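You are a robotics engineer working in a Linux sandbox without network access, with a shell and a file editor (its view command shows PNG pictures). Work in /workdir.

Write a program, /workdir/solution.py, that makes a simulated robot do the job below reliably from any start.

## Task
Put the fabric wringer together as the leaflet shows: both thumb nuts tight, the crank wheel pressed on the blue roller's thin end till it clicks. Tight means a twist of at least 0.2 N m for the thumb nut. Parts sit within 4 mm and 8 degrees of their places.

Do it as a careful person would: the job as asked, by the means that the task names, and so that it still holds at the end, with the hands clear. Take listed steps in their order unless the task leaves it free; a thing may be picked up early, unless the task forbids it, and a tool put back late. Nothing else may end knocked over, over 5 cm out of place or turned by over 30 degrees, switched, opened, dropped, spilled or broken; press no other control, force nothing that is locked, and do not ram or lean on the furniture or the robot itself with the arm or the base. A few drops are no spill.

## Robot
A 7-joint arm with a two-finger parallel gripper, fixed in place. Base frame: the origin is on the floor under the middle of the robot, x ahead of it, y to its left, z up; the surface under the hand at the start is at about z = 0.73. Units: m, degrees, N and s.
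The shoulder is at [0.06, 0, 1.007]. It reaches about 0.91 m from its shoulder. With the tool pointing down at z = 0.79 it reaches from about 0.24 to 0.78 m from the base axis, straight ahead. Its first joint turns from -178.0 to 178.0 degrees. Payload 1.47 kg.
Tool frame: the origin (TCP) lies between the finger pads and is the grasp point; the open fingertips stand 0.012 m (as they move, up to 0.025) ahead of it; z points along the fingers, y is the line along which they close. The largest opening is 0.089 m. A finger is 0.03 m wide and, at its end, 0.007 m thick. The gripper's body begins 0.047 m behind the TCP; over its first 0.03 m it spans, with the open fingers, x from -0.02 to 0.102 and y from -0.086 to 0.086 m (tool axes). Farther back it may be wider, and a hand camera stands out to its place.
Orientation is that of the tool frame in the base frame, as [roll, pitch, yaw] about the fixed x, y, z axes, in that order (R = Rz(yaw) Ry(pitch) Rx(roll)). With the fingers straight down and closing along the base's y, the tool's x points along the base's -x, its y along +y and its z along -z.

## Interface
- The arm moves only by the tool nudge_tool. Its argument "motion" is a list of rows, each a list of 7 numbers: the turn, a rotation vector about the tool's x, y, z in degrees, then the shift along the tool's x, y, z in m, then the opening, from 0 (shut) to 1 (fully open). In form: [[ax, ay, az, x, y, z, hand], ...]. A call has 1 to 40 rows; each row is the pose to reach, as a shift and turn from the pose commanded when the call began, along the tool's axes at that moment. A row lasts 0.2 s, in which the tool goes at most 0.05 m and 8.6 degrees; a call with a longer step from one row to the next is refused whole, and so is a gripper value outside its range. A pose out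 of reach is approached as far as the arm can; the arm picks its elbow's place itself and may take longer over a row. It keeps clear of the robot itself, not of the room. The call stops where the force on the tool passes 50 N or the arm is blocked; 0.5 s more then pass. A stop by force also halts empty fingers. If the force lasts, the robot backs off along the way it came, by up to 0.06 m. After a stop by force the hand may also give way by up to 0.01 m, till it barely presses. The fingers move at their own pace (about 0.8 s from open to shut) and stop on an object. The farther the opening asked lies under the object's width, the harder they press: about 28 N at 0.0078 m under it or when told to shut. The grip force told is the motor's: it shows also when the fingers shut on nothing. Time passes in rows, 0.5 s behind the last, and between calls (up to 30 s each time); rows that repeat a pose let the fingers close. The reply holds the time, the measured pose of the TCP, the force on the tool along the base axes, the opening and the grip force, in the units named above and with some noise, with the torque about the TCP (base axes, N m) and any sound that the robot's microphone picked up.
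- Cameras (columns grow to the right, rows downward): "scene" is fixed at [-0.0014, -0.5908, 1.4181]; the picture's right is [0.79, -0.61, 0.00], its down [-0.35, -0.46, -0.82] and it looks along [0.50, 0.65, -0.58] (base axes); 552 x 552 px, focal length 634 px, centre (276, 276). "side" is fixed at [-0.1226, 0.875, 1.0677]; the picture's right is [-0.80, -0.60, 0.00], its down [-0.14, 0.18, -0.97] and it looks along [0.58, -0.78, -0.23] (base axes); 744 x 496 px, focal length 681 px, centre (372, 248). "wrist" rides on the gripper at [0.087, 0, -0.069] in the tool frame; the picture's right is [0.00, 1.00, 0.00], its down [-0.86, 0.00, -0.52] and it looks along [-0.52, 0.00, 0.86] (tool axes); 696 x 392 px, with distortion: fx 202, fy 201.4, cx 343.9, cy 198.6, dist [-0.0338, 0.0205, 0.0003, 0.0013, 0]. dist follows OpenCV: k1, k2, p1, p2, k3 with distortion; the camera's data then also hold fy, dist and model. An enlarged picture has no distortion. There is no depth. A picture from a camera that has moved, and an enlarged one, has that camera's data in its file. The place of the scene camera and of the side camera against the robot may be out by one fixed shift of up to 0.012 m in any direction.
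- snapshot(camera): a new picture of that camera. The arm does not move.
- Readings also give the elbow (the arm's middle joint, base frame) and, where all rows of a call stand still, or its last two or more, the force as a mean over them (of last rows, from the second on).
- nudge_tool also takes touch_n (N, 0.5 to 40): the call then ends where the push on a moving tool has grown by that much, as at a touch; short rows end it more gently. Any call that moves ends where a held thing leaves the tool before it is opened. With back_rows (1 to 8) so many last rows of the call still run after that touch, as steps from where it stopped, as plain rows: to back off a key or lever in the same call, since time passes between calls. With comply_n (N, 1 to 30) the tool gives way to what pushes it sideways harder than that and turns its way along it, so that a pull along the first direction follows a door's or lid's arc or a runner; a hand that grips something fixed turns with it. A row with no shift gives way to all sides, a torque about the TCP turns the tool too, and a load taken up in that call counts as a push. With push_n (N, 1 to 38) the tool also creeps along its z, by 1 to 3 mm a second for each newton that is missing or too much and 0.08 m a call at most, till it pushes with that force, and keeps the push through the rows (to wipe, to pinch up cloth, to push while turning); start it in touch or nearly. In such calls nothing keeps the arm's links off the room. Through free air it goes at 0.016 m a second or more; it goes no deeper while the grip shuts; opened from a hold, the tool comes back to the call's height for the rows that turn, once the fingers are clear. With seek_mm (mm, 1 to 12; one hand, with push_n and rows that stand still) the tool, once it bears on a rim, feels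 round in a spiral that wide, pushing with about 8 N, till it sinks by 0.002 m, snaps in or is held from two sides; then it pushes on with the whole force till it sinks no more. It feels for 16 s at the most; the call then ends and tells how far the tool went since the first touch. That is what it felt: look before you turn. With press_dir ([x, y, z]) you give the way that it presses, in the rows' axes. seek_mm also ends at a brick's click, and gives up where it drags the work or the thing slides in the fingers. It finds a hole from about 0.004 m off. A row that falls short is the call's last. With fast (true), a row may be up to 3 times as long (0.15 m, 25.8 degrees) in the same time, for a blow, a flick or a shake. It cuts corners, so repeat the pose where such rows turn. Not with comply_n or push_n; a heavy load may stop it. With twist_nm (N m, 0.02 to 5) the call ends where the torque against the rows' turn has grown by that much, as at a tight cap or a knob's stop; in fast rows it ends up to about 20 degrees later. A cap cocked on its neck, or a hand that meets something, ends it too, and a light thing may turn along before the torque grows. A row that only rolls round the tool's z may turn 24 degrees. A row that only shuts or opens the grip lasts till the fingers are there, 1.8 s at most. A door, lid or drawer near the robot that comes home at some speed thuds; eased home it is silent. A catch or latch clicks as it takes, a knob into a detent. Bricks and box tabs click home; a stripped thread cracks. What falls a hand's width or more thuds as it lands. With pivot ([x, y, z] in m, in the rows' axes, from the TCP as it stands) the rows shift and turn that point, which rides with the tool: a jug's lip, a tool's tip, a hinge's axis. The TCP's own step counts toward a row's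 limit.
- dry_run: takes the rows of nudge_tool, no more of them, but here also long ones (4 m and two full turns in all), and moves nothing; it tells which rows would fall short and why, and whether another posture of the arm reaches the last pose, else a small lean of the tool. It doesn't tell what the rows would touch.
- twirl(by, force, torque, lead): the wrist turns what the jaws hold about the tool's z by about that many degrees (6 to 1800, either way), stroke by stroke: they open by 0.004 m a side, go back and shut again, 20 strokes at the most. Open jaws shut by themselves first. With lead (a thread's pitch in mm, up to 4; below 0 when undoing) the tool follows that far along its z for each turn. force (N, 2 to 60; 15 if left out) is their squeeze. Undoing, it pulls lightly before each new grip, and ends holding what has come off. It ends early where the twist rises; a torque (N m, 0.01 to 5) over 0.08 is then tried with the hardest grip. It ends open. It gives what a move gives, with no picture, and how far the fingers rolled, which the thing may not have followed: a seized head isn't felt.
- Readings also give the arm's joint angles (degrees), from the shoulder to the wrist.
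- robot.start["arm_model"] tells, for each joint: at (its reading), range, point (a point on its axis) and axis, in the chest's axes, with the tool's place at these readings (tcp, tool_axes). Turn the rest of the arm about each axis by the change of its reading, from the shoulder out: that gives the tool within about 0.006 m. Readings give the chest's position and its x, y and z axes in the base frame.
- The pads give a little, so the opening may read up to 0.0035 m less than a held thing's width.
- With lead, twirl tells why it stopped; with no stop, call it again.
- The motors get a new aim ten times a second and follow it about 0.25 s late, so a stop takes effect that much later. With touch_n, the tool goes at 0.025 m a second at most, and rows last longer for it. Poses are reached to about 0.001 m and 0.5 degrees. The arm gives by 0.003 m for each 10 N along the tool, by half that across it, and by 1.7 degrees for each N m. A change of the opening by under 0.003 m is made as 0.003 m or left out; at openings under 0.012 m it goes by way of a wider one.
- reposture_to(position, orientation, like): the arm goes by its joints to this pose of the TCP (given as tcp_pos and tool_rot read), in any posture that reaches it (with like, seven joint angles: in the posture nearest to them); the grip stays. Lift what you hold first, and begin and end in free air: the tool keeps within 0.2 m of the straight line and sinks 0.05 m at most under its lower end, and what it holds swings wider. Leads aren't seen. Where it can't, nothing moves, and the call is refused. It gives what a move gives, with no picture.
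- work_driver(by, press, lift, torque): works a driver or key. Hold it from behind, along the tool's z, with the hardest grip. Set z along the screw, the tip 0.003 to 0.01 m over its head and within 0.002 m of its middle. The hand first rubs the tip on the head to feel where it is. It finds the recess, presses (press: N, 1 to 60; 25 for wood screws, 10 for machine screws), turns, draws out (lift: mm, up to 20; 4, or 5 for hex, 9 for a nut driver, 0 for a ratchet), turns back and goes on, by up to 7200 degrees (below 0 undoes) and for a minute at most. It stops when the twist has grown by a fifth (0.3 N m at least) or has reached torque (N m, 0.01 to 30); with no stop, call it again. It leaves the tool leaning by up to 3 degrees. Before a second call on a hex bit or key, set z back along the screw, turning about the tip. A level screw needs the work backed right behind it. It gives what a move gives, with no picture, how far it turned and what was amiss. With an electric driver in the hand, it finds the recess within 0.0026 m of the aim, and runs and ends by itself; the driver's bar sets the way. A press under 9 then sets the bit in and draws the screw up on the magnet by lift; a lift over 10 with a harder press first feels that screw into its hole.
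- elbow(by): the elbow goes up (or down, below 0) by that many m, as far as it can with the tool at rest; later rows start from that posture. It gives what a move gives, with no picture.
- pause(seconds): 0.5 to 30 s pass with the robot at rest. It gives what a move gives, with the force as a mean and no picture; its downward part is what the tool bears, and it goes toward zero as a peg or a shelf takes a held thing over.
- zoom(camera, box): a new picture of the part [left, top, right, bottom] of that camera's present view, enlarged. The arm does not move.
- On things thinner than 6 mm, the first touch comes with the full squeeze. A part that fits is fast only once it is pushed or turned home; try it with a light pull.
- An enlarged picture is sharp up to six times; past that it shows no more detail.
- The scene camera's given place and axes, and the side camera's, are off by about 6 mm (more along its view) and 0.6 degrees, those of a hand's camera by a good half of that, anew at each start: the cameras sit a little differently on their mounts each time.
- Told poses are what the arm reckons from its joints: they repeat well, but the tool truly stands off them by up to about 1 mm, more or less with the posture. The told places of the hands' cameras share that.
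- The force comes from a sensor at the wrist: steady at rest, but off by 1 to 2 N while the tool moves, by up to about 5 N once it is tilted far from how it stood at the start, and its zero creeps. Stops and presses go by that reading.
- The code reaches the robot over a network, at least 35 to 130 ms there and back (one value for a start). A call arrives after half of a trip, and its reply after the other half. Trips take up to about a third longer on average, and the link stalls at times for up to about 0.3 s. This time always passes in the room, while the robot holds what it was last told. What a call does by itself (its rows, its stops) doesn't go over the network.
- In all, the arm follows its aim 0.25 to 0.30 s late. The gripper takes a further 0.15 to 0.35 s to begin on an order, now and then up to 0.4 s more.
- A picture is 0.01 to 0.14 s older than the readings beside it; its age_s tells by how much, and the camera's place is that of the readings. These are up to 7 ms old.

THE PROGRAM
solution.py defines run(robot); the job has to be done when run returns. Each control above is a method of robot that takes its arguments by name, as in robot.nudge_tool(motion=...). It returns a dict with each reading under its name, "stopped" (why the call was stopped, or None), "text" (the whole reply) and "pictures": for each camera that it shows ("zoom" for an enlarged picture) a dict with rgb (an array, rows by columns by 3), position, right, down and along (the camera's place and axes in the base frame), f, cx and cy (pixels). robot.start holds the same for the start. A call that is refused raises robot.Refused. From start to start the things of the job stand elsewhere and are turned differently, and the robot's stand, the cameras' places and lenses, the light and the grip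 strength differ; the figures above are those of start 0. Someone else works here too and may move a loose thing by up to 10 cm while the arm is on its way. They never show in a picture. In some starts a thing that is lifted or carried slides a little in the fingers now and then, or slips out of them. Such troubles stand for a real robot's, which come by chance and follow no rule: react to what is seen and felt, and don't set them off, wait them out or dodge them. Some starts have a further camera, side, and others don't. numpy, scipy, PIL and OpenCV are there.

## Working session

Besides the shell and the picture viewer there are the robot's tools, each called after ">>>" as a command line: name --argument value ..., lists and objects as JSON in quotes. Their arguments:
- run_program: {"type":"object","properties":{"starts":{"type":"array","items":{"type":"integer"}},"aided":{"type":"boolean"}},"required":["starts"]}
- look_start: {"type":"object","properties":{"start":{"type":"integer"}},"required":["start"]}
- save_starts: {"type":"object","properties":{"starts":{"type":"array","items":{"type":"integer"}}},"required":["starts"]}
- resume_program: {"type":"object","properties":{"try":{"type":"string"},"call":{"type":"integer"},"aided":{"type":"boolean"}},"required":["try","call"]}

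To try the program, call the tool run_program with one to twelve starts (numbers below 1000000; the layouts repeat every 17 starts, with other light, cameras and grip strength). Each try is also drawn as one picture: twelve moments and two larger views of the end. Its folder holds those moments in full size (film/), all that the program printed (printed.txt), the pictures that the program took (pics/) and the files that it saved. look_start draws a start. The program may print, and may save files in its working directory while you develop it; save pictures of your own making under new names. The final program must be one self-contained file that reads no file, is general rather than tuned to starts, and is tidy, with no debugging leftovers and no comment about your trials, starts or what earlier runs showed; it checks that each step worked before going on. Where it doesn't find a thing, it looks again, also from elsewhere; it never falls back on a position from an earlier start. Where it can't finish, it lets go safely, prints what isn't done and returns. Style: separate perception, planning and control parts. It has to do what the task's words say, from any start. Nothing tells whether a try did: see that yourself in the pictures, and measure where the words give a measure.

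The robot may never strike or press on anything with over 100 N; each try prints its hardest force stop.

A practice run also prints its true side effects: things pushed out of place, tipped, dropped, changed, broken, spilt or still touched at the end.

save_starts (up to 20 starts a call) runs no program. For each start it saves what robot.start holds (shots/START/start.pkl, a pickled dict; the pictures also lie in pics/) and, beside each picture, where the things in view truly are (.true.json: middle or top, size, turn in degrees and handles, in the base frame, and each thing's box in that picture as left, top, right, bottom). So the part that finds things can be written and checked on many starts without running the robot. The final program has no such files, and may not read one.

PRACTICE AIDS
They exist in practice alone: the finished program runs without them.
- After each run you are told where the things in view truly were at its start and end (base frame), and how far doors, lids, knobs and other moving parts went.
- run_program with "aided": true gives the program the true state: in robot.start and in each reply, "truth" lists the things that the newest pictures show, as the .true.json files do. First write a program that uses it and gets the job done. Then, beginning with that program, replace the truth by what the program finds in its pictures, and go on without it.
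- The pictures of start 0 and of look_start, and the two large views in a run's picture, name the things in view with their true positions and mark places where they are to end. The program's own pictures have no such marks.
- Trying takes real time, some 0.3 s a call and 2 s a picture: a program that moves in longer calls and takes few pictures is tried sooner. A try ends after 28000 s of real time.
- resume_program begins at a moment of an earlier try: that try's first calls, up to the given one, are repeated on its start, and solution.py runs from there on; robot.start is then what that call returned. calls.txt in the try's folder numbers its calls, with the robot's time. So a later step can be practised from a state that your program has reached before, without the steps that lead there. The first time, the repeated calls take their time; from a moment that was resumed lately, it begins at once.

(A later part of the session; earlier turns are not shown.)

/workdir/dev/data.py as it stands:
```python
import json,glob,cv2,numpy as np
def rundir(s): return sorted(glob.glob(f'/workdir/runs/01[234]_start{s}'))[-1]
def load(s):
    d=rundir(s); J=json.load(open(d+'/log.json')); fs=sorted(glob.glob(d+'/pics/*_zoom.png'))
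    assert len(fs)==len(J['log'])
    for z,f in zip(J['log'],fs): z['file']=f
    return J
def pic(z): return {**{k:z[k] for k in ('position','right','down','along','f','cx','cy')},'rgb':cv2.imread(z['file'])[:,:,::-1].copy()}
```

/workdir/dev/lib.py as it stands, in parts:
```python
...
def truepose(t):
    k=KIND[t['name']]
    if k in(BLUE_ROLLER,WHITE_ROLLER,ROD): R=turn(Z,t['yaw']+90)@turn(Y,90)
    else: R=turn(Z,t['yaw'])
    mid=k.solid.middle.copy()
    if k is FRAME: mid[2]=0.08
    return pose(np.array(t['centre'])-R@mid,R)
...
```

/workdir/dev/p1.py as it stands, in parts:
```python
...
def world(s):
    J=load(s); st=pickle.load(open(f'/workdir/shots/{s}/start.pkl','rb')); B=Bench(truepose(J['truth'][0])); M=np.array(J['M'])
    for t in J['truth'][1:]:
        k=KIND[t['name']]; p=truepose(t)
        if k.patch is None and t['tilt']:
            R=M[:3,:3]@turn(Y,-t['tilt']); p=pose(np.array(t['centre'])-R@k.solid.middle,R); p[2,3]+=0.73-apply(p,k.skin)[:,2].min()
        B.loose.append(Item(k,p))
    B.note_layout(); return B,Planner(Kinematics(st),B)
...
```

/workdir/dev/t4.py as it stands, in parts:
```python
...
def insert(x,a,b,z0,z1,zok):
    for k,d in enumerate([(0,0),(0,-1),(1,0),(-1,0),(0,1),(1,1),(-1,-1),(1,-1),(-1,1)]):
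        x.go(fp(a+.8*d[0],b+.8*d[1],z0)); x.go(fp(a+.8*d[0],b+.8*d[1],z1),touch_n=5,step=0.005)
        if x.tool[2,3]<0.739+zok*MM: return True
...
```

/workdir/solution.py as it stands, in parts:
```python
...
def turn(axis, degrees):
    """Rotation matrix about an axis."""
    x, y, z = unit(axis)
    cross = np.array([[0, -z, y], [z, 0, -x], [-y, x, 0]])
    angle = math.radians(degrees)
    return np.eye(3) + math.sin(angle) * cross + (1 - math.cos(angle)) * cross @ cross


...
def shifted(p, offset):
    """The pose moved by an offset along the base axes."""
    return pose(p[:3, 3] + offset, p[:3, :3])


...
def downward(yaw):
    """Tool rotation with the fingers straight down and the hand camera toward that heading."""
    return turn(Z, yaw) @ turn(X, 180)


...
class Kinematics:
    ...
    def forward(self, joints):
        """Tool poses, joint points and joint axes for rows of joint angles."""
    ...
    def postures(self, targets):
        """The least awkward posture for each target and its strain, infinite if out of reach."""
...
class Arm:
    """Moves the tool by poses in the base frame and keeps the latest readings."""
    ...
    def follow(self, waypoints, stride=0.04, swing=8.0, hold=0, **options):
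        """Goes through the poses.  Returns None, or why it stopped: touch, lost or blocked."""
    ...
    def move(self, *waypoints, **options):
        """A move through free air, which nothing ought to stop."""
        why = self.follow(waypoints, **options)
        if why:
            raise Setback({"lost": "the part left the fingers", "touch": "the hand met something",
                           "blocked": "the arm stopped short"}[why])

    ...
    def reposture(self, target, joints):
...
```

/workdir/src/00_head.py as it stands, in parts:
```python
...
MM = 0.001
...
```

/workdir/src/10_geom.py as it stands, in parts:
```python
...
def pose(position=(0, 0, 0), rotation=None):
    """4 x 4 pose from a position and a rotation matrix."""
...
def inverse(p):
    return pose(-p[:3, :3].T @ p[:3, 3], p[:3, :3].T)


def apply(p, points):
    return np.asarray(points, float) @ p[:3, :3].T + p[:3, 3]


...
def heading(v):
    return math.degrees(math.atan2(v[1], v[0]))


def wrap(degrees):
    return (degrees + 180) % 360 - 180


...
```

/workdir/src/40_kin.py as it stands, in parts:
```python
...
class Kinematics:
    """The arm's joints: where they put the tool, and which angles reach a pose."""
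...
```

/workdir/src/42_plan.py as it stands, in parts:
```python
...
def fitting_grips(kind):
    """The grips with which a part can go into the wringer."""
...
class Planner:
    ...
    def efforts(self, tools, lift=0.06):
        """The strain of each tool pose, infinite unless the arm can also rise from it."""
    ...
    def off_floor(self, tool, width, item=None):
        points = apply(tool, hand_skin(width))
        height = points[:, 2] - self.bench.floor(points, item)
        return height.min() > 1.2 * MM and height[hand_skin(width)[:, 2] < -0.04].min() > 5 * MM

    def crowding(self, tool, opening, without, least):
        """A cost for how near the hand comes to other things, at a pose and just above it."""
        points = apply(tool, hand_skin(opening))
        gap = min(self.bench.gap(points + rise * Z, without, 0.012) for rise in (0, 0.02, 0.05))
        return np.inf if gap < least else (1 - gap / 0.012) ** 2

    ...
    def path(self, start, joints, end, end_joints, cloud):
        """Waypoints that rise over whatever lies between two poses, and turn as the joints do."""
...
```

View /workdir/start0/pics/000_scene.png

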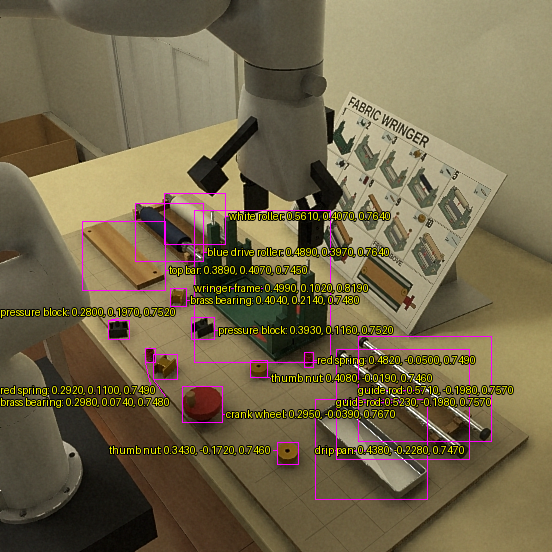

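```bash
cd /workdir && cat dev/t2.py dev/t3.py dev/t4.py dev/t5.py; ls runs
```

```text
START=0
def run(robot):
    x=T(robot)
    try: job(x)
    finally: x.done()
F=pose([0.4985,0.102,0.739],turn(Z,-90))
def fp(a,b,c): return apply(F,np.array([a,b,c])*MM)
def pick(x,P,R,w,z,wo=0.014):
    x.go([*x.aim[:2,3],0.98]); x.go([*P[:2],0.98],R,w=w+wo); x.go([*P[:2],z+0.02]); x.go([*P[:2],z],touch_n=4,step=0.005); x.grip(0); r=x.go([*P[:2],0.98],step=0.03); x.pause()
    return x.w>0.005
def insert(x,a,b,z0,z1,zok):
    for k,d in enumerate([(0,0),(1,0),(-1,0),(0,1),(0,-1),(1,1),(-1,-1),(1,-1),(-1,1)]):
        x.go(fp(a+.8*d[0],b+.8*d[1],z0)); x.go(fp(a+.8*d[0],b+.8*d[1],z1),touch_n=5,step=0.005)
        if x.tool[2,3]<0.739+zok*MM: return True
def job(x):
    P=np.array([0.402,0.242])
    while not pick(x,P,down(x.where('bearing',P,'side')['yaw']+90-180*0),0.021,0.739+0.010+0.025): P=np.array(x.where('bearing',P,'side')['centre'][:2])
    x.go(fp(-105,0,240),down(0)); insert(x,-105,0,175,115,120); x.grip(0.032); x.by([0,0,0.12])
    x.truth(x.zoom('side',fp(-105,0,60),0.07,'bearing'),['bearing','frame','pan'])
    for name,P,z in (('blue',(0.489,0.407-0.02),52.5),('white',(0.561,0.407-0.02),88.5)):
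        pick(x,np.array(P),down(90),0.036,0.764+0.012,0.012)
        x.zoom('side',x.tool[:3,3],0.12,name)
        x.go(fp(20,0,240)); insert(x,20,0,160,z+5,z+20); x.pause(); x.grip(0.05); x.by([0,0,0.18])
        x.truth(x.zoom('side',fp(0,0,60),0.12,name),[name,'frame'])
    for (bx,by,yaw),e in (((0.393,0.116,-91),-1),((0.28,0.197,60),1)):
        pick(x,np.array([bx,by]),down(wrap(2*(yaw+90))/2),0.021,0.739+0.008+0.025)
        x.go(fp(e*105,0,240),down(0)); x.go(fp(e*105,0,175)); x.zoom('wrist',fp(e*105,0,135),0.03,'block')
        insert(x,e*105,0,173,120,140); x.pause(); x.grip(0.030); x.by([0,0,0.11])
        x.truth(x.zoom('side' if e<0 else 'scene',fp(e*105,0,110),0.05,'block'),['block','frame'])
    for P,e in (((0.293,0.111),-1),((0.482,-0.05),1)):
        pick(x,np.array(P),down(0 if e<0 else 90),0.014,0.739+0.015+0.025)
        x.go(fp(e*105,0,240),down(0)); x.go(fp(e*105,0,180)); x.zoom('wrist',fp(e*105,0,135),0.03,'spring')
        insert(x,e*105,0,180,150,163); x.pause(); x.grip(0.024); x.by([0,0,0.08])
        x.truth(x.zoom('side' if e<0 else 'scene',fp(e*105,0,120),0.04,'spring'),['spring','frame'])
    pick(x,np.array([0.389,0.407]),down(90),0.056,0.739+0.002+tip(0.056))
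    x.go(fp(0,0,240)); x.go(fp(0,0,190)); x.zoom('wrist',fp(-105,-17,160),0.03,'bar')
    insert(x,0,0,188,150,165); x.pause(); x.grip(0.07); x.by([0,0,0.08])
    x.truth(x.zoom('side',fp(-50,0,120),0.08,'bar'),['bar','frame'])
START=0
def run(robot):
    x=T(robot)
    try: job(x)
    finally: x.done()
F=pose([0.4987,0.102,0.739],turn(Z,-90))
def fp(a,b,c): return apply(F,np.array([a,b,c])*MM)
def pick(x,P,R,w,z,wo=0.014):
    x.go([*x.aim[:2,3],0.98]); x.go([*P[:2],0.98],R,w=w+wo); x.go([*P[:2],z+0.02]); x.go([*P[:2],z],touch_n=4,step=0.005); x.grip(0); r=x.go([*P[:2],0.98],step=0.03); x.pause()
    return x.w>0.005
def job(x):
    pick(x,np.array([0.343,-0.172]),down(0),0.028,0.739+0.003+0.025)
    x.go(fp(105,17.5,240)); x.go(fp(105,17.5,195)); x.zoom('wrist',fp(105,17.5,165),0.025,'nut')
    x.go(fp(105,17.5,170),touch_n=4,step=0.003); x.pause(); x.zoom('wrist',fp(105,17.5,165),0.025,'nut'); x.zoom('side',fp(105,17.5,160),0.03,'nut')
    r=x.go(hold=2,push_n=8,seek_mm=3); x.truth(x.zoom('side',fp(105,17.5,160),0.03,'nut'),['nut'])
    for k in range(5):
        r=x.up(x.r.twirl(by=1080,lead=1,torque=0.3)); x.say('twirl',r); print(r['text'][-600:],r['joint angles']); x.aim=x.tool.copy()
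        x.truth(x.zoom('side',fp(105,17.5,160),0.03,'nut'),['nut','frame'])
        if 'twist' in r['text'] and k>0: break
START=0
def run(robot):
    x=T(robot); x.quiet=6
    try: job(x)
    finally: x.done()
F=pose([0.4987,0.102,0.739],turn(Z,-90))
def fp(a,b,c): return apply(F,np.array([a,b,c])*MM)
def pick(x,P,R,w,z,wo=0.014):
    x.go([*x.aim[:2,3],0.98]); x.go([*P[:2],0.98],R,w=w+wo); x.go([*P[:2],z+0.02]); x.go([*P[:2],z],touch_n=4,step=0.005); x.grip(0); r=x.go([*P[:2],0.98],step=0.03); x.pause()
    return x.w>0.005
def insert(x,a,b,z0,z1,zok):
    for k,d in enumerate([(0,0),(0,-1),(1,0),(-1,0),(0,1),(1,1),(-1,-1),(1,-1),(-1,1)]):
        x.go(fp(a+.8*d[0],b+.8*d[1],z0)); x.go(fp(a+.8*d[0],b+.8*d[1],z1),touch_n=5,step=0.005)
        if x.tool[2,3]<0.739+zok*MM: return True
def job(x):
    x.go([0.40,0.0,1.05])
    x.rep([0.40,0.0,1.05],down(90),like=[0,-10,0,110,0,80,-90])
    for P,e in (((0.404,0.214),-1),((0.298,0.074),1)):
        P=np.array(P)
        while True:
            t=x.where('bearing',P); P=np.array(t['centre'][:2])
            if pick(x,P,down(wrap(2*(t['yaw']+90))/2),0.021,0.739+0.003+0.025,0.008): break
        x.go(fp(e*105,0,240),down(0)); insert(x,e*105,0,170,116,120); x.grip(0.032); x.by([0,0,0.12])
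    for name,P,z in (('blue',(0.489,0.407-0.02),52.5),('white',(0.561,0.407-0.02),88.5)):
        assert pick(x,np.array(P),down(90),0.036,0.764+0.012,0.012)
        x.go(fp(20,0,240)); insert(x,20,0,160,z+5,z+20); x.grip(0.05); x.by([0,0,0.18])
    assert pick(x,np.array([0.389,0.407]),down(90),0.056,0.739+0.002+tip(0.056))
    x.go(fp(0,0,240)); insert(x,0,0,188,150,165); x.grip(0.07); x.by([0,0,0.08])
    x.quiet=4
    for px,s,tilt in ((0.571,1,15),(0.523,-1,40)):
        assert pick(x,np.array([px,-0.198]),down(90),0.012,0.757+0.018,0.012)
        R=turn(Y,s*tilt)@down(90); back=-R[:,2]*0.018
        x.go(fp(0,s*45.4,200)+back,R); x.go(fp(0,s*45.4,135)+back); x.go(fp(0,s*45.4,66)+back,touch_n=3,step=0.004); x.pause()
        print('rod at',apply(inverse(F),x.tool[:3,3]-back)*1000)
        x.truth(x.zoom('side',fp(0,s*45,110),0.1,'rod'),['rod']); x.zoom('scene',fp(0,s*45,110),0.1,'rod')
        x.by(back*0.15); x.grip(0.017); x.by(back*3); x.by([0,0,0.1])
        x.truth(x.zoom('scene',fp(0,s*45,110),0.13,'rod'),['rod','frame','bar'])
    # wheel: the tool leans towards -y, the camera below
    W=np.array([0.295,-0.039,0.739+0.025]); R=turn(X,45)@down(-90); back=-R[:,2]
    x.go([*x.aim[:2,3],1.0],down(0)); x.go([0.33,-0.1,0.95],down(-90)); x.go(W+back*0.1,R,w=0.075); x.go(W+back*0.01,touch_n=4,step=0.005); x.grip(0); x.by([0,0,0.12]); x.pause()
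    x.truth(x.zoom('wrist',x.tool[:3,3],0.05,'wheel'),['wheel'])
    x.go([0.4,-0.15,0.95],down(-90)); x.go([0.45,-0.15,0.95],down(0)); x.go([0.5,-0.15,0.95],down(90))
    R=turn(X,45)@down(90); back=-R[:,2]
    x.go(fp(180,0,120)+back*0.01,R); x.go(fp(175,0,52.3)+back*0.01); x.pause()
    x.truth(x.zoom('wrist',fp(140,0,52),0.04,'wheel'),['wheel','frame','blue']); x.zoom('scene',fp(140,0,52),0.05,'wheel')
    x.go(fp(140,0,52.3)+back*0.01,touch_n=4,step=0.003); x.pause()
    x.truth(x.zoom('wrist',fp(140,0,52),0.04,'wheel'),['wheel','frame','blue'])
    d=[float(v) for v in x.aim[:3,:3].T@Y]
    x.go(hold=2,push_n=10,seek_mm=3,press_dir=d); x.pause()
    x.truth(x.zoom('wrist',fp(140,0,52),0.04,'wheel'),['wheel','frame','blue'])
    for n in (15,20,25,32):
        r=x.go(hold=8,push_n=n,press_dir=d)
        x.truth(x.zoom('wrist',fp(140,0,52),0.04,'wheel'),['wheel','frame','blue'])
        if 'click' in r['text']: break
    x.grip(0.07); x.by(back*0.06); x.truth(x.zoom('scene',fp(100,0,52),0.08,'wheel'),['wheel','frame','blue','rod'])
START=0
def run(robot):
    x=T(robot); x.quiet=0
    try: job(x)
    finally: x.done()
F=pose([0.4987,0.102,0.739],turn(Z,-90))
def fp(a,b,c): return apply(F,np.array([a,b,c])*MM)
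def job(x):
    K=Kinematics(pickle.load(open('/workdir/shots/0/start.pkl','rb'))) if 'arm_model' not in x.r.start else Kinematics(x.r.start)
    def rep(p,R):
        q,s=K.postures([pose(p,R)]); print('plan',q.round(),s); x.rep(p,R,like=q[0])
    x.go([*x.aim[:2,3],1.02])
    W=np.array([0.295,-0.039,0.739+0.025]); R=turn(Z,60)@turn(X,45)@down(-90); back=-R[:,2]
    rep(W+back*0.1+[0,0,0.15],R); x.go(W+back*0.06,R,w=0.075); x.go(W+back*0.01,touch_n=4,step=0.005); x.grip(0); x.by([0,0,0.2]); x.pause()
    R=turn(X,45)@down(90); back=-R[:,2]
    rep(fp(190,0,200)+back*0.01,R); x.go(fp(175,0,52.3)+back*0.01); x.pause()
    x.truth(x.zoom('wrist',fp(140,0,52),0.04,'wheel'),['wheel','frame','blue']); x.zoom('side',fp(140,0,52),0.1,'wheel')
    x.go(fp(140,0,52.3)+back*0.01,touch_n=4,step=0.003); x.pause()
    x.truth(x.zoom('wrist',fp(140,0,52),0.04,'wheel'),['wheel','frame','blue'])
    d=[float(v) for v in x.aim[:3,:3].T@Y]
    x.go(hold=2,push_n=10,seek_mm=3,press_dir=d); x.pause()
    x.truth(x.zoom('wrist',fp(140,0,52),0.04,'wheel'),['wheel','frame','blue'])
    for n in (14,18,22,28):
        r=x.go(hold=4,push_n=n,press_dir=d)
        x.truth(x.zoom('wrist',fp(140,0,52),0.04,'wheel'),['wheel','frame','blue'])
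        if 'click' in r['text'] or apply(inverse(F),x.tool[:3,3])[0]<0.135: break
    x.grip(0.07); x.by(back*0.06); x.truth(x.zoom('scene',fp(100,0,52),0.08,'wheel'),['wheel','frame','blue','rod'])
002_start0
003_start0
004_start0
005_start0
006_start0
007_start0
008_start0
009_start0
010_start0
011_start0
012_start14
012_start7
013_start0
013_start1
013_start2
013_start3
013_start4
013_start5
013_start6
013_start8
014_start10
014_start11
014_start12
014_start13
014_start15
014_start16
014_start9
```

```bash
cd /workdir && cat > dev/lay3.py <<'E'
exec(open('/workdir/dev/lib.py').read())
for s in range(17):
    J=load(s); M=np.array(J['M']); st=pickle.load(open(f'/workdir/shots/{s}/start.pkl','rb')); K=Kinematics(st)
    f=truepose(J['truth'][0]); r=f[:3,3]-K.shoulder
    print(s,'sh',K.shoulder.round(3),'mat',M[:2,3].round(2),round(heading(M[:3,0])),'frame r',round(np.hypot(*r[:2]),3),'az',round(heading(r)),'x-az',round(wrap(heading(f[:3,0])-heading(r))),'x-mat',round(wrap(heading(f[:3,0])-heading(M[:3,0]))),'inmat',(apply(inverse(M),f[:3,3])*1e3).round()[:2],
      'rmin small',round(min(np.hypot(*(np.array(t['centre'])-K.shoulder)[:2]) for t in J['truth']),3),'rmax',round(max(np.hypot(*(np.array(t['centre'])-K.shoulder)[:2]) for t in J['truth']),3))
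E
OMP_NUM_THREADS=1 python dev/lay3.py
```

```text
0 sh [0.06 0.   1.01] mat [0.39 0.  ] 0 frame r 0.451 az 13 x-az -103 x-mat -90 inmat [110. 102.] rmin small 0.238 rmax 0.645
1 sh [0.06 0.   1.01] mat [0.43 0.32] 45 frame r 0.599 az 51 x-az -96 x-mat -90 inmat [110. 102.] rmin small 0.379 rmax 0.753
2 sh [0.06 0.   1.01] mat [ 0.54 -0.11] -1 frame r 0.555 az 8 x-az 173 x-mat -178 inmat [ 69. 188.] rmin small 0.368 rmax 0.731
3 sh [ 0.06 -0.    1.01] mat [0.43 0.32] 45 frame r 0.599 az 51 x-az -96 x-mat -90 inmat [110. 102.] rmin small 0.381 rmax 0.753
4 sh [ 0.06 -0.    1.01] mat [0.48 0.28] 44 frame r 0.605 az 45 x-az -91 x-mat -90 inmat [109. 101.] rmin small 0.398 rmax 0.74
5 sh [0.06 0.   1.01] mat [ 0.38 -0.13] 0 frame r 0.429 az -4 x-az -86 x-mat -90 inmat [110. 102.] rmin small 0.221 rmax 0.6
6 sh [0.06 0.   1.01] mat [ 0.44 -0.26] 1 frame r 0.507 az -18 x-az -71 x-mat -90 inmat [108. 101.] rmin small 0.272 rmax 0.72
7 sh [ 0.06 -0.    1.01] mat [ 0.25 -0.29] -46 frame r 0.457 az -41 x-az -95 x-mat -90 inmat [111. 103.] rmin small 0.241 rmax 0.62
8 sh [0.06 0.   1.01] mat [0.43 0.32] 45 frame r 0.602 az 53 x-az -94 x-mat -86 inmat [110. 126.] rmin small 0.391 rmax 0.753
9 sh [ 0.06 -0.    1.01] mat [0.42 0.21] 46 frame r 0.506 az 45 x-az -89 x-mat -90 inmat [109. 101.] rmin small 0.286 rmax 0.657
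10 sh [0.06 0.   1.01] mat [0.47 0.28] 45 frame r 0.6 az 46 x-az -91 x-mat -90 inmat [108. 101.] rmin small 0.393 rmax 0.734
11 sh [ 0.06 -0.    1.01] mat [ 0.53 -0.08] 0 frame r 0.578 az 2 x-az -92 x-mat -90 inmat [110. 102.] rmin small 0.376 rmax 0.718
12 sh [0.06 0.   1.01] mat [0.43 0.24] 45 frame r 0.552 az 38 x-az 3 x-mat -4 inmat [113.  25.] rmin small 0.355 rmax 0.685
13 sh [0.06 0.   1.01] mat [0.43 0.26] 44 frame r 0.556 az 47 x-az -93 x-mat -90 inmat [112. 103.] rmin small 0.334 rmax 0.701
14 sh [ 0.06 -0.    1.01] mat [0.47 0.29] 46 frame r 0.606 az 47 x-az -91 x-mat -90 inmat [109. 102.] rmin small 0.373 rmax 0.739
15 sh [0.06 0.   1.01] mat [0.4  0.35] 45 frame r 0.607 az 56 x-az -101 x-mat -90 inmat [110. 102.] rmin small 0.397 rmax 0.779
16 sh [0.06 0.   1.01] mat [0.45 0.16] 44 frame r 0.511 az 38 x-az -84 x-mat -90 inmat [111. 102.] rmin small 0.29 rmax 0.683
```

```bash
cd /workdir && cat > dev/q1.py <<'E'
exec(open('/workdir/dev/p1.py').read().split("if __name__")[0])
J=load(0)
for z in J['log'][:3]: print(z['name'],np.array(z['along']),z['f'],z['cx'],z['cy'])
for s in range(17):
    J=load(s); first={}
    for t in J['truth']: first.setdefault(t['name'],[]).append(np.array(t['centre']))
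    mv=set()
    for n,z in enumerate(J['log']):
        for t in z['truth']:
            if t['name'] in first:
                d=min(np.linalg.norm(c-t['centre']) for c in first[t['name']])
                if d>0.003 and t['name'] not in [m[0] for m in mv]: mv.add((t['name'],n,z['name'],round(d,3)))
    if mv: print(s,mv)
for s in (5,7,14):
    B,P=world(s); K=P.kinematics
    for i in B.loose:
        if i.kind in (NUT,SPRING):
            r=np.hypot(*(i.middle-K.shoulder)[:2]); g=fitting_grips(i.kind)[0]
            tools=[i.pose@l@g.pose for l in i.kind.likenesses[:36:3]]
            print(s,i.kind.name,'r',round(r,3),'z',round(i.pose[2,3]-B.height,4),'up',i.pose[2,2].round(2),'floor',[int(P.off_floor(t,g.width,i)) for t in tools][:3],'eff',P.efforts(tools).round(1),'crowd',np.array([P.crowding(t,g.width+.007,i,2*MM) for t in tools]).round(1))
print(K.points,K.tool,K.limits)
E
OMP_NUM_THREADS=1 python dev/q1.py
```

```text
wide [-0.5  -0.12 -0.86] 197.5 346.5 197.4
fingers [-0.5  -0.12 -0.86] 529.3 348.9 49.5
survey [-0.52  0.   -0.86] 376.1 347.9 352.6
5 spring r 0.221 z 0.0 up 1.0 floor [1, 1, 1] eff [inf inf inf inf inf inf inf inf inf inf inf inf] crowd [0. 0. 0. 0. 0. 0. 0. 0. 0. 0. 0. 0.]
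5 spring r 0.323 z 0.0 up 1.0 floor [1, 1, 1] eff [0.3 0.4 0.7 inf 0.9 0.5 0.3 0.1 0.1 0.  0.  0.1] crowd [0.  0.  0.2 0.1 0.2 0.1 0.  0.  inf 0.1 0.2 0.1]
5 thumb nut r 0.222 z -0.0004 up 1.0 floor [1, 1, 1] eff [inf inf inf inf inf inf inf inf inf inf inf inf] crowd [0. 0. 0. 0. 0. 0. 0. 0. 0. 0. 0. 0.]
5 thumb nut r 0.34 z -0.0004 up 1.0 floor [1, 1, 1] eff [0.3 0.2 0.1 0.  0.  0.1 0.2 0.4 0.6 inf 1.4 0.5] crowd [0.6 0.6 0.7 0.  inf 0.  0.6 0.6 0.7 0.  0.  0. ]
7 spring r 0.291 z -0.003 up 0.0 floor [0, 0, 0] eff [inf inf inf inf inf inf inf inf inf inf inf inf] crowd [0. 0. 0. 0. 0. 0. 0. 0. 0. 0. 0. 0.]
7 spring r 0.368 z 0.0 up 1.0 floor [1, 1, 1] eff [0.4 0.2 0.1 0.  0.  0.  0.1 0.3 0.5 1.  inf 0.6] crowd [0.1 inf 0.6 0.2 inf 0.  0.1 inf 0.6 0.  0.  0. ]
7 thumb nut r 0.394 z -0.0004 up 1.0 floor [1, 1, 1] eff [0.  0.  0.  0.1 0.2 0.4 0.7 inf 0.9 0.5 0.3 0.1] crowd [inf inf 0.1 inf 0.2 0.  inf inf 0.1 0.  0.  0. ]
7 thumb nut r 0.241 z -0.0004 up 1.0 floor [1, 1, 1] eff [inf inf inf inf inf inf inf inf inf inf inf inf] crowd [0. 0. 0. 0. 0. 0. 0. 0. 0. 0. 0. 0.]
14 spring r 0.573 z 0.0 up 1.0 floor [1, 1, 1] eff [0.6 1.5 1.6 0.7 0.4 0.3 0.2 0.1 0.1 0.2 0.3 0.4] crowd [inf inf inf inf inf inf inf inf inf inf 0.5 inf]
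14 spring r 0.414 z 0.0 up 1.0 floor [1, 1, 1] eff [0.1 0.2 0.3 0.6 1.6 1.7 0.6 0.3 0.2 0.1 0.  0. ] crowd [0. 0. 0. 0. 0. 0. 0. 0. 0. 0. 0. 0.]
14 thumb nut r 0.373 z 0.0044 up 0.0 floor [0, 0, 0] eff [inf inf inf inf inf inf inf inf inf inf inf inf] crowd [0. 0. 0. 0. 0. 0. 0. 0. 0. 0. 0. 0.]
14 thumb nut r 0.41 z -0.0004 up 1.0 floor [1, 1, 1] eff [0.8 0.5 0.3 0.1 0.  0.  0.  0.1 0.3 0.4 0.8 inf] crowd [0. 0. 0. 0. 0. 0. 0. 0. 0. 0. 0. 0.]
[[ 0.06 -0.    1.01]
 [ 0.06 -0.    1.01]
 [ 0.06 -0.16  1.25]
 [ 0.11 -0.15  1.26]
 [ 0.43 -0.02  1.27]
 [ 0.43 -0.02  1.27]
 [ 0.5   0.02  1.17]] [[-1.    0.    0.    0.5 ]
 [ 0.    1.   -0.    0.02]
 [-0.   -0.   -1.    1.02]
 [ 0.    0.    0.    1.  ]] [[-165. -106. -165.    0. -163.  -85. -167.]
 [ 165.  108.  165.  178.  163.  168.  167.]]
```

```bash
cd /workdir && grep -n -i -r "near the robot" runs/*/printed.txt runs/*/calls.txt | cut -c1-600; ls runs/009_start0; tail -n 12 runs/013_start5/printed.txt | cut -c1-300; grep -h "unreach\|posture\|^dry" runs/01[234]*/printed.txt | cut -c1-220 | head -30; python - <<'E'
import sys; sys.path.insert(0,'dev')
from data import *
for s in (5,7,0):
    J=load(s)
    for z in J['log']:
        r=np.hypot(z['tool'][0][3]-.06,z['tool'][1][3])
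        if r<0.25: print(s,z['name'],round(r,3),round(z['tool'][2][3],3),z['joints'])
E
```

```text
runs/010_start0/printed.txt:37:go [-1.6, -58.2, 110.3] F [-0.5, 0.0, -1.0] T [0.0, -0.07, 0.0] w 0.0116 28 row 12: the arm was blocked (arm near the robot's body)  # 93
calls.txt
film
film.png
log.pkl
pics
printed.txt
solution.py
z00_nut.png
z01_nut.png
z02_nut.png
z03_nut.png
z04_nut.png
z05_nut.png
z06_nut.png
posture [  4. -30. -26. 144. -14.  64. -41.] [-23. -27.  -2. 144.  -1.  63. -53.]
posture [-10.  10. -32. 106.   6.  66. -44.] [-40.   9.   0. 106.  -0.  65. -40.]
posture [-11.  18. -30.  96.  10.  68. -43.] [-37.  16.   1.  97.  -0.  67. -36.]
posture [-15.   2. -34. 116.   1.  62. -50.] [-49.   2.   0. 117.  -0.  62. -49.]
30 [[-15.  -7.  -3. 168. -40. -13. -66.]] [1.76257586] [[ 0.19  -0.06  -0.003]
 [ 0.298 -0.03  -0.052]] every row is in reach
40 [[-11.   0.  -0. 175. -13. -36. -89.]] [1.75132139] [[ 0.154 -0.032 -0.043]
 [ 0.275 -0.03  -0.069]] every row is in reach
50 [[ -9.  17.  -2. 176. -10. -63. -92.]] [1.79282923] [[ 0.131 -0.027 -0.085]
 [ 0.254 -0.03  -0.089]] every row is in reach
real 77.8342010974884
............................................................................................................................................................................................................................................................................................................
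posture [ 25.  17. -21.  95.   6.  70.   6.] [ 7. 16. -0. 95.  0. 69. 10.]
posture [-53.  -5. -27. 102.  -2.  83. -34.] [-82.  -5.  -0. 102.  -0.  83. -36.]
posture [-28.   1.  22.  95.  -0.  83.  41.] [-5.  1. -0. 95. -0. 83. 41.]
posture [-58. -10. -35. 124.  -6.  64.  -8.] [-95.  -8.  -0. 124.  -0.  64. -13.]
posture [-41. -18. -24. 135.  -8.  61. -34.] [-65. -16.  -1. 135.  -0.  61. -41.]
posture [-85. -51.  16. 157.  13.  74. -32.] [-64. -49.  -1. 157.  -1.  72. -18.]
posture [-80. -24.  22. 140.  10.  63. -46.] [-54. -23.  -1. 140.  -1.  62. -36.]
posture [-81. -58.  26. 157.  23.  79. -19.] [-47. -52.   0. 158.   0.  74.   5.]
posture [-83. -30.  34. 141.  18.  66. -30.] [-44. -25.  -0. 142.  -0.  63. -14.]
posture [-77. -64.  34. 157.  31.  84.   6.] [-34. -52.   2. 159.   2.  73.  38.]
posture [-66. -25.  32. 139.  15.  64. -73.] [-28. -21.  -2. 139.  -1.  62. -59.]
posture [-50.   6. -29. 110.   3.  64. -34.] [-78.   6.   0. 110.  -0.  64. -32.]
posture [-54.  15. -24. 100.   6.  67. -33.] [-76.  14.   1. 100.  -0.  67. -29.]
posture [-58.  -4. -28. 122.  -2.  61. -39.] [-87.  -3.  -0. 122.  -0.  61. -41.]
posture [ -1. -16. -24. 111.  -6.  83. -24.] [-29. -14.  -1. 112.  -0.  83. -29.]
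posture [24.  9. 26. 86. -4. 85. 50.] [48.  8. -0. 87.  0. 85. 47.]
posture [ -2. -34. -26. 146. -15.  66.  21.] [-31. -30.   0. 147.   0.  64.   7.]
posture [ 19. -12. -25. 130.  -6.  61. -19.] [ -7. -11.  -0. 130.  -0.  61. -24.]
posture [ 11. -56. -17. 156. -14.  79. -18.] [ -9. -53.  -2. 156.  -1.  77. -32.]
posture [  9.  -4. -34. 120.  -3.  63. -24.] [-26.  -3.  -0. 121.  -0.  63. -26.]
posture [  8.   6. -33. 111.   3.  64. -26.] [-24.   5.   0. 111.  -0.  64. -24.]
posture [  4. -18. -37. 133. -12.  62. -26.] [-35. -14.  -1. 133.  -0.  61. -35.]
posture [ 35.  10. -26. 104.   5.  67.  37.] [ 11.   9.  -0. 104.   0.  67.  40.]
unreachable [0.22469491 0.68469491 0.975     ]
posture [  8.  23.  29.  69. -11.  90.  35.] [28. 21. -1. 69.  0. 90. 29.]
posture [-22.  17.  31.  92.  -9.  73. -81.] [  3.  15.   1.  93.  -0.  72. -87.]
posture [ -26.   29.   43.   81.  -20.   78. -148.] [   3.   23.    4.   81.   -2.   76. -158.]
posture [-14.   9.  23. 102.  -4.  70.  -6.] [  7.   8.   0. 101.  -0.  70.  -9.]
posture [-22. -19.  29. 135.  10.  62.  27.] [  9. -17.   1. 135.   0.  61.  36.]
posture [ -5. -12.  21. 130.   5.  62. -60.] [ 19. -12.  -1. 130.  -0.  62. -56.]
5 thumb nut 0.21 0.957 [-19.7, -56.8, 1.3, 160.8, 1.0, 76.2, 45.6]
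5 red spring 0.205 0.96 [8.6, -58.8, -7.6, 160.7, -6.8, 78.1, -11.0]
5 brass bearing 0.22 0.959 [0.2, -56.6, 16.4, 159.0, 14.2, 76.7, 48.0]
7 brass bearing 0.239 0.959 [-85.4, -51.1, 16.5, 156.8, 13.3, 73.5, -31.8]
7 pressure block 0.23 0.963 [-81.2, -58.2, 26.5, 156.6, 22.6, 79.4, -18.8]
7 thumb nut 0.227 0.957 [-77.1, -64.5, 34.1, 156.8, 30.8, 84.2, 6.3]
0 crank wheel 0.224 0.978 [10.8, -55.8, -16.7, 155.6, -14.1, 79.3, -18.2]
0 brass bearing 0.232 0.959 [21.7, -51.3, -4.0, 158.2, -3.3, 72.8, -3.1]
0 red spring 0.241 0.96 [19.1, -48.6, 6.5, 156.6, 5.2, 72.0, 21.3]
```

```bash
cd /workdir && cat > dev/t6.py <<'E'
def run(robot):
    arm=Arm(robot); K=Kinematics(robot.start); K.NEAREST=0.0
    L=robot.start['truth']; L=L if isinstance(L,list) else L['things']
    P=np.array([t['centre'][:2] for t in L])
    az=max(range(-50,50,5),key=lambda a:min(np.linalg.norm(P-(K.shoulder+turn(Z,a)@X*r)[:2],axis=1).min() for r in (.19,.22,.25)))
    print('az',az)
    def at(r,z,tilt,yaw): return pose(K.shoulder*(1,1,0)+turn(Z,az)@X*r+z*Z,turn(Z,az)@turn(Y,-tilt)@downward(yaw))
    for tilt,yaw,z,r0,r1 in ((0,0,.775,.28,.16),(0,90,.775,.28,.16),(-20,0,.775,.30,.16),(20,90,.95,.38,.22),(40,90,.93,.42,.25),(0,0,.84,.28,.15)):
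        T=at(r0,z,tilt,yaw); H=shifted(T,(0,0,1.0-z)); arm.move(shifted(arm.aim,(0,0,max(0,1.0-arm.aim[2,3]))))
        try: arm.reposture(H,K.postures([H])[0][0]); arm.move(T)
        except Setback as e: print('no',e,arm.text[-200:]); continue
        for r in np.arange(r0,r1-.001,-.01):
            why=arm.follow([at(r,z,tilt,yaw)])
            if why: break
        w=K.forward(arm.joints)[1][0]-K.shoulder; q=K.postures([arm.tool])[0][0]
        print(tilt,yaw,z,'r',round(r,3),why,[l for l in arm.text.split('\n') if 'stop' in l or 'reach' in l][:1],arm.joints.round(),q.round(),'wrist',np.hypot(*w[4,:2]).round(3),w[4,2].round(3))
        arm.move(T)
E
cat src/*.py dev/t6.py > solution.py
```

```text
(no output)
```

>>> run_program --starts '[5]' --aided true

```text
start 5: the program ran to its end; ended at 119 s after 109 calls; force stops 0; side effects: none; picture: runs/015_start5/film.png
truly, at the start (base frame, m): wringer frame middle [0.488, -0.03, 0.819], turned -90.0 degrees; drip pan middle [0.428, -0.36, 0.747], turned -90.0 degrees; blue drive roller middle [0.478, 0.265, 0.764], turned -180.0 degrees; white roller middle [0.55, 0.275, 0.764], turned -180.0 degrees; top bar middle [0.378, 0.275, 0.745], turned -90.0 degrees; brass bearing middle [0.278, 0.068, 0.748], turned 123.0 degrees; pressure block middle [0.273, -0.161, 0.752], turned -105.0 degrees; red spring middle [0.281, 0.0, 0.749], turned 75.0 degrees; guide rod middle [0.513, -0.33, 0.757], turned 0.0 degrees; brass bearing middle [0.336, 0.041, 0.748], turned 101.0 degrees; pressure block middle [0.383, 0.062, 0.752], turned 172.0 degrees; red spring middle [0.366, 0.105, 0.749], turned 17.0 degrees; guide rod middle [0.561, -0.33, 0.757], turned 0.0 degrees; thumb nut middle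 [0.267, -0.081, 0.746], turned -122.0 degrees; thumb nut middle [0.373, -0.132, 0.746], turned 55.0 degrees; crank wheel middle [0.328, -0.4, 0.767], turned -90.0 degrees
truly, at the end (base frame, m): wringer frame middle [0.488, -0.03, 0.819], turned -90.0 degrees; drip pan middle [0.428, -0.36, 0.747], turned -90.0 degrees; blue drive roller middle [0.478, 0.265, 0.764], turned -180.0 degrees; white roller middle [0.55, 0.275, 0.764], turned -180.0 degrees; top bar middle [0.378, 0.275, 0.745], turned -90.0 degrees; brass bearing middle [0.278, 0.068, 0.748], turned 123.0 degrees; pressure block middle [0.273, -0.161, 0.752], turned -105.0 degrees; red spring middle [0.281, 0.0, 0.749], turned 75.0 degrees; guide rod middle [0.513, -0.33, 0.757], turned 0.0 degrees; brass bearing middle [0.336, 0.041, 0.748], turned 101.0 degrees; pressure block middle [0.383, 0.062, 0.752], turned 172.0 degrees; red spring middle [0.366, 0.105, 0.749], turned 17.0 degrees; guide rod middle [0.561, -0.33, 0.757], turned 0.0 degrees; thumb nut middle [0.267, -0.081, 0.746], turned -122.0 degrees; thumb nut middle [0.373, -0.132, 0.746], turned 55.0 degrees; crank wheel middle [0.328, -0.4, 0.767], turned -90.0 degrees
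az 45
0 0 0.775 r 0.16 blocked ['out of reach, approached as far as the arm can: row 1 (row 1: joint 2, 4 at its end (1 is at the shoulder); short by 0.01 m and 2.0 degrees)'] [  90. -116.  -94.  181.  -93.  117.   46.] [ 45. -52.   0. 178.  -1.  44.   1.] wrist 0.132 0.015
0 90 0.775 r 0.16 blocked ['out of reach, approached as far as the arm can: row 1 (row 1: joint 2, 4 at its end (1 is at the shoulder); short by 0.011 m and 1.0 degrees)'] [  90. -116.  -93.  181.  -93.  117.  -44.] [ 47. -52.  -5. 178.  -7.  44. -86.] wrist 0.133 0.015
-20 0 0.775 r 0.16 None [] [ 44. -21.   1. 173.   1.  48.  -1.] [ 45. -21.  -0. 173.   0.  48.  -0.] wrist 0.174 0.027
20 90 0.95 r 0.22 None [] [ 48. -81.  -3. 175.  -4.  66. -87.] [ 50. -82.  -5. 175.  -6.  66. -85.] wrist 0.066 0.149
40 90 0.93 r 0.28 blocked ['out of reach, approached as far as the arm can: row 1 (row 1: joint 2, 4 at its end (1 is at the shoulder); short by 0.012 m and 0.0 degrees)'] [  95. -116.  -59.  181.  -88.   88.  -45.] [ 47. -85.  -7. 178. -10.  36. -86.] wrist 0.107 0.08
0 0 0.84 r 0.17 blocked ["out of reach, approached as far as the arm can: row 1 (row 1: the arm would meet the robot's body; short by 0.008 m and 0.0 degrees)"] [ 30. -64.  23. 181.  23.  63. -16.] [ 45. -62.  -0. 178.   0.  60.  -0.] wrist 0.107 0.08
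```

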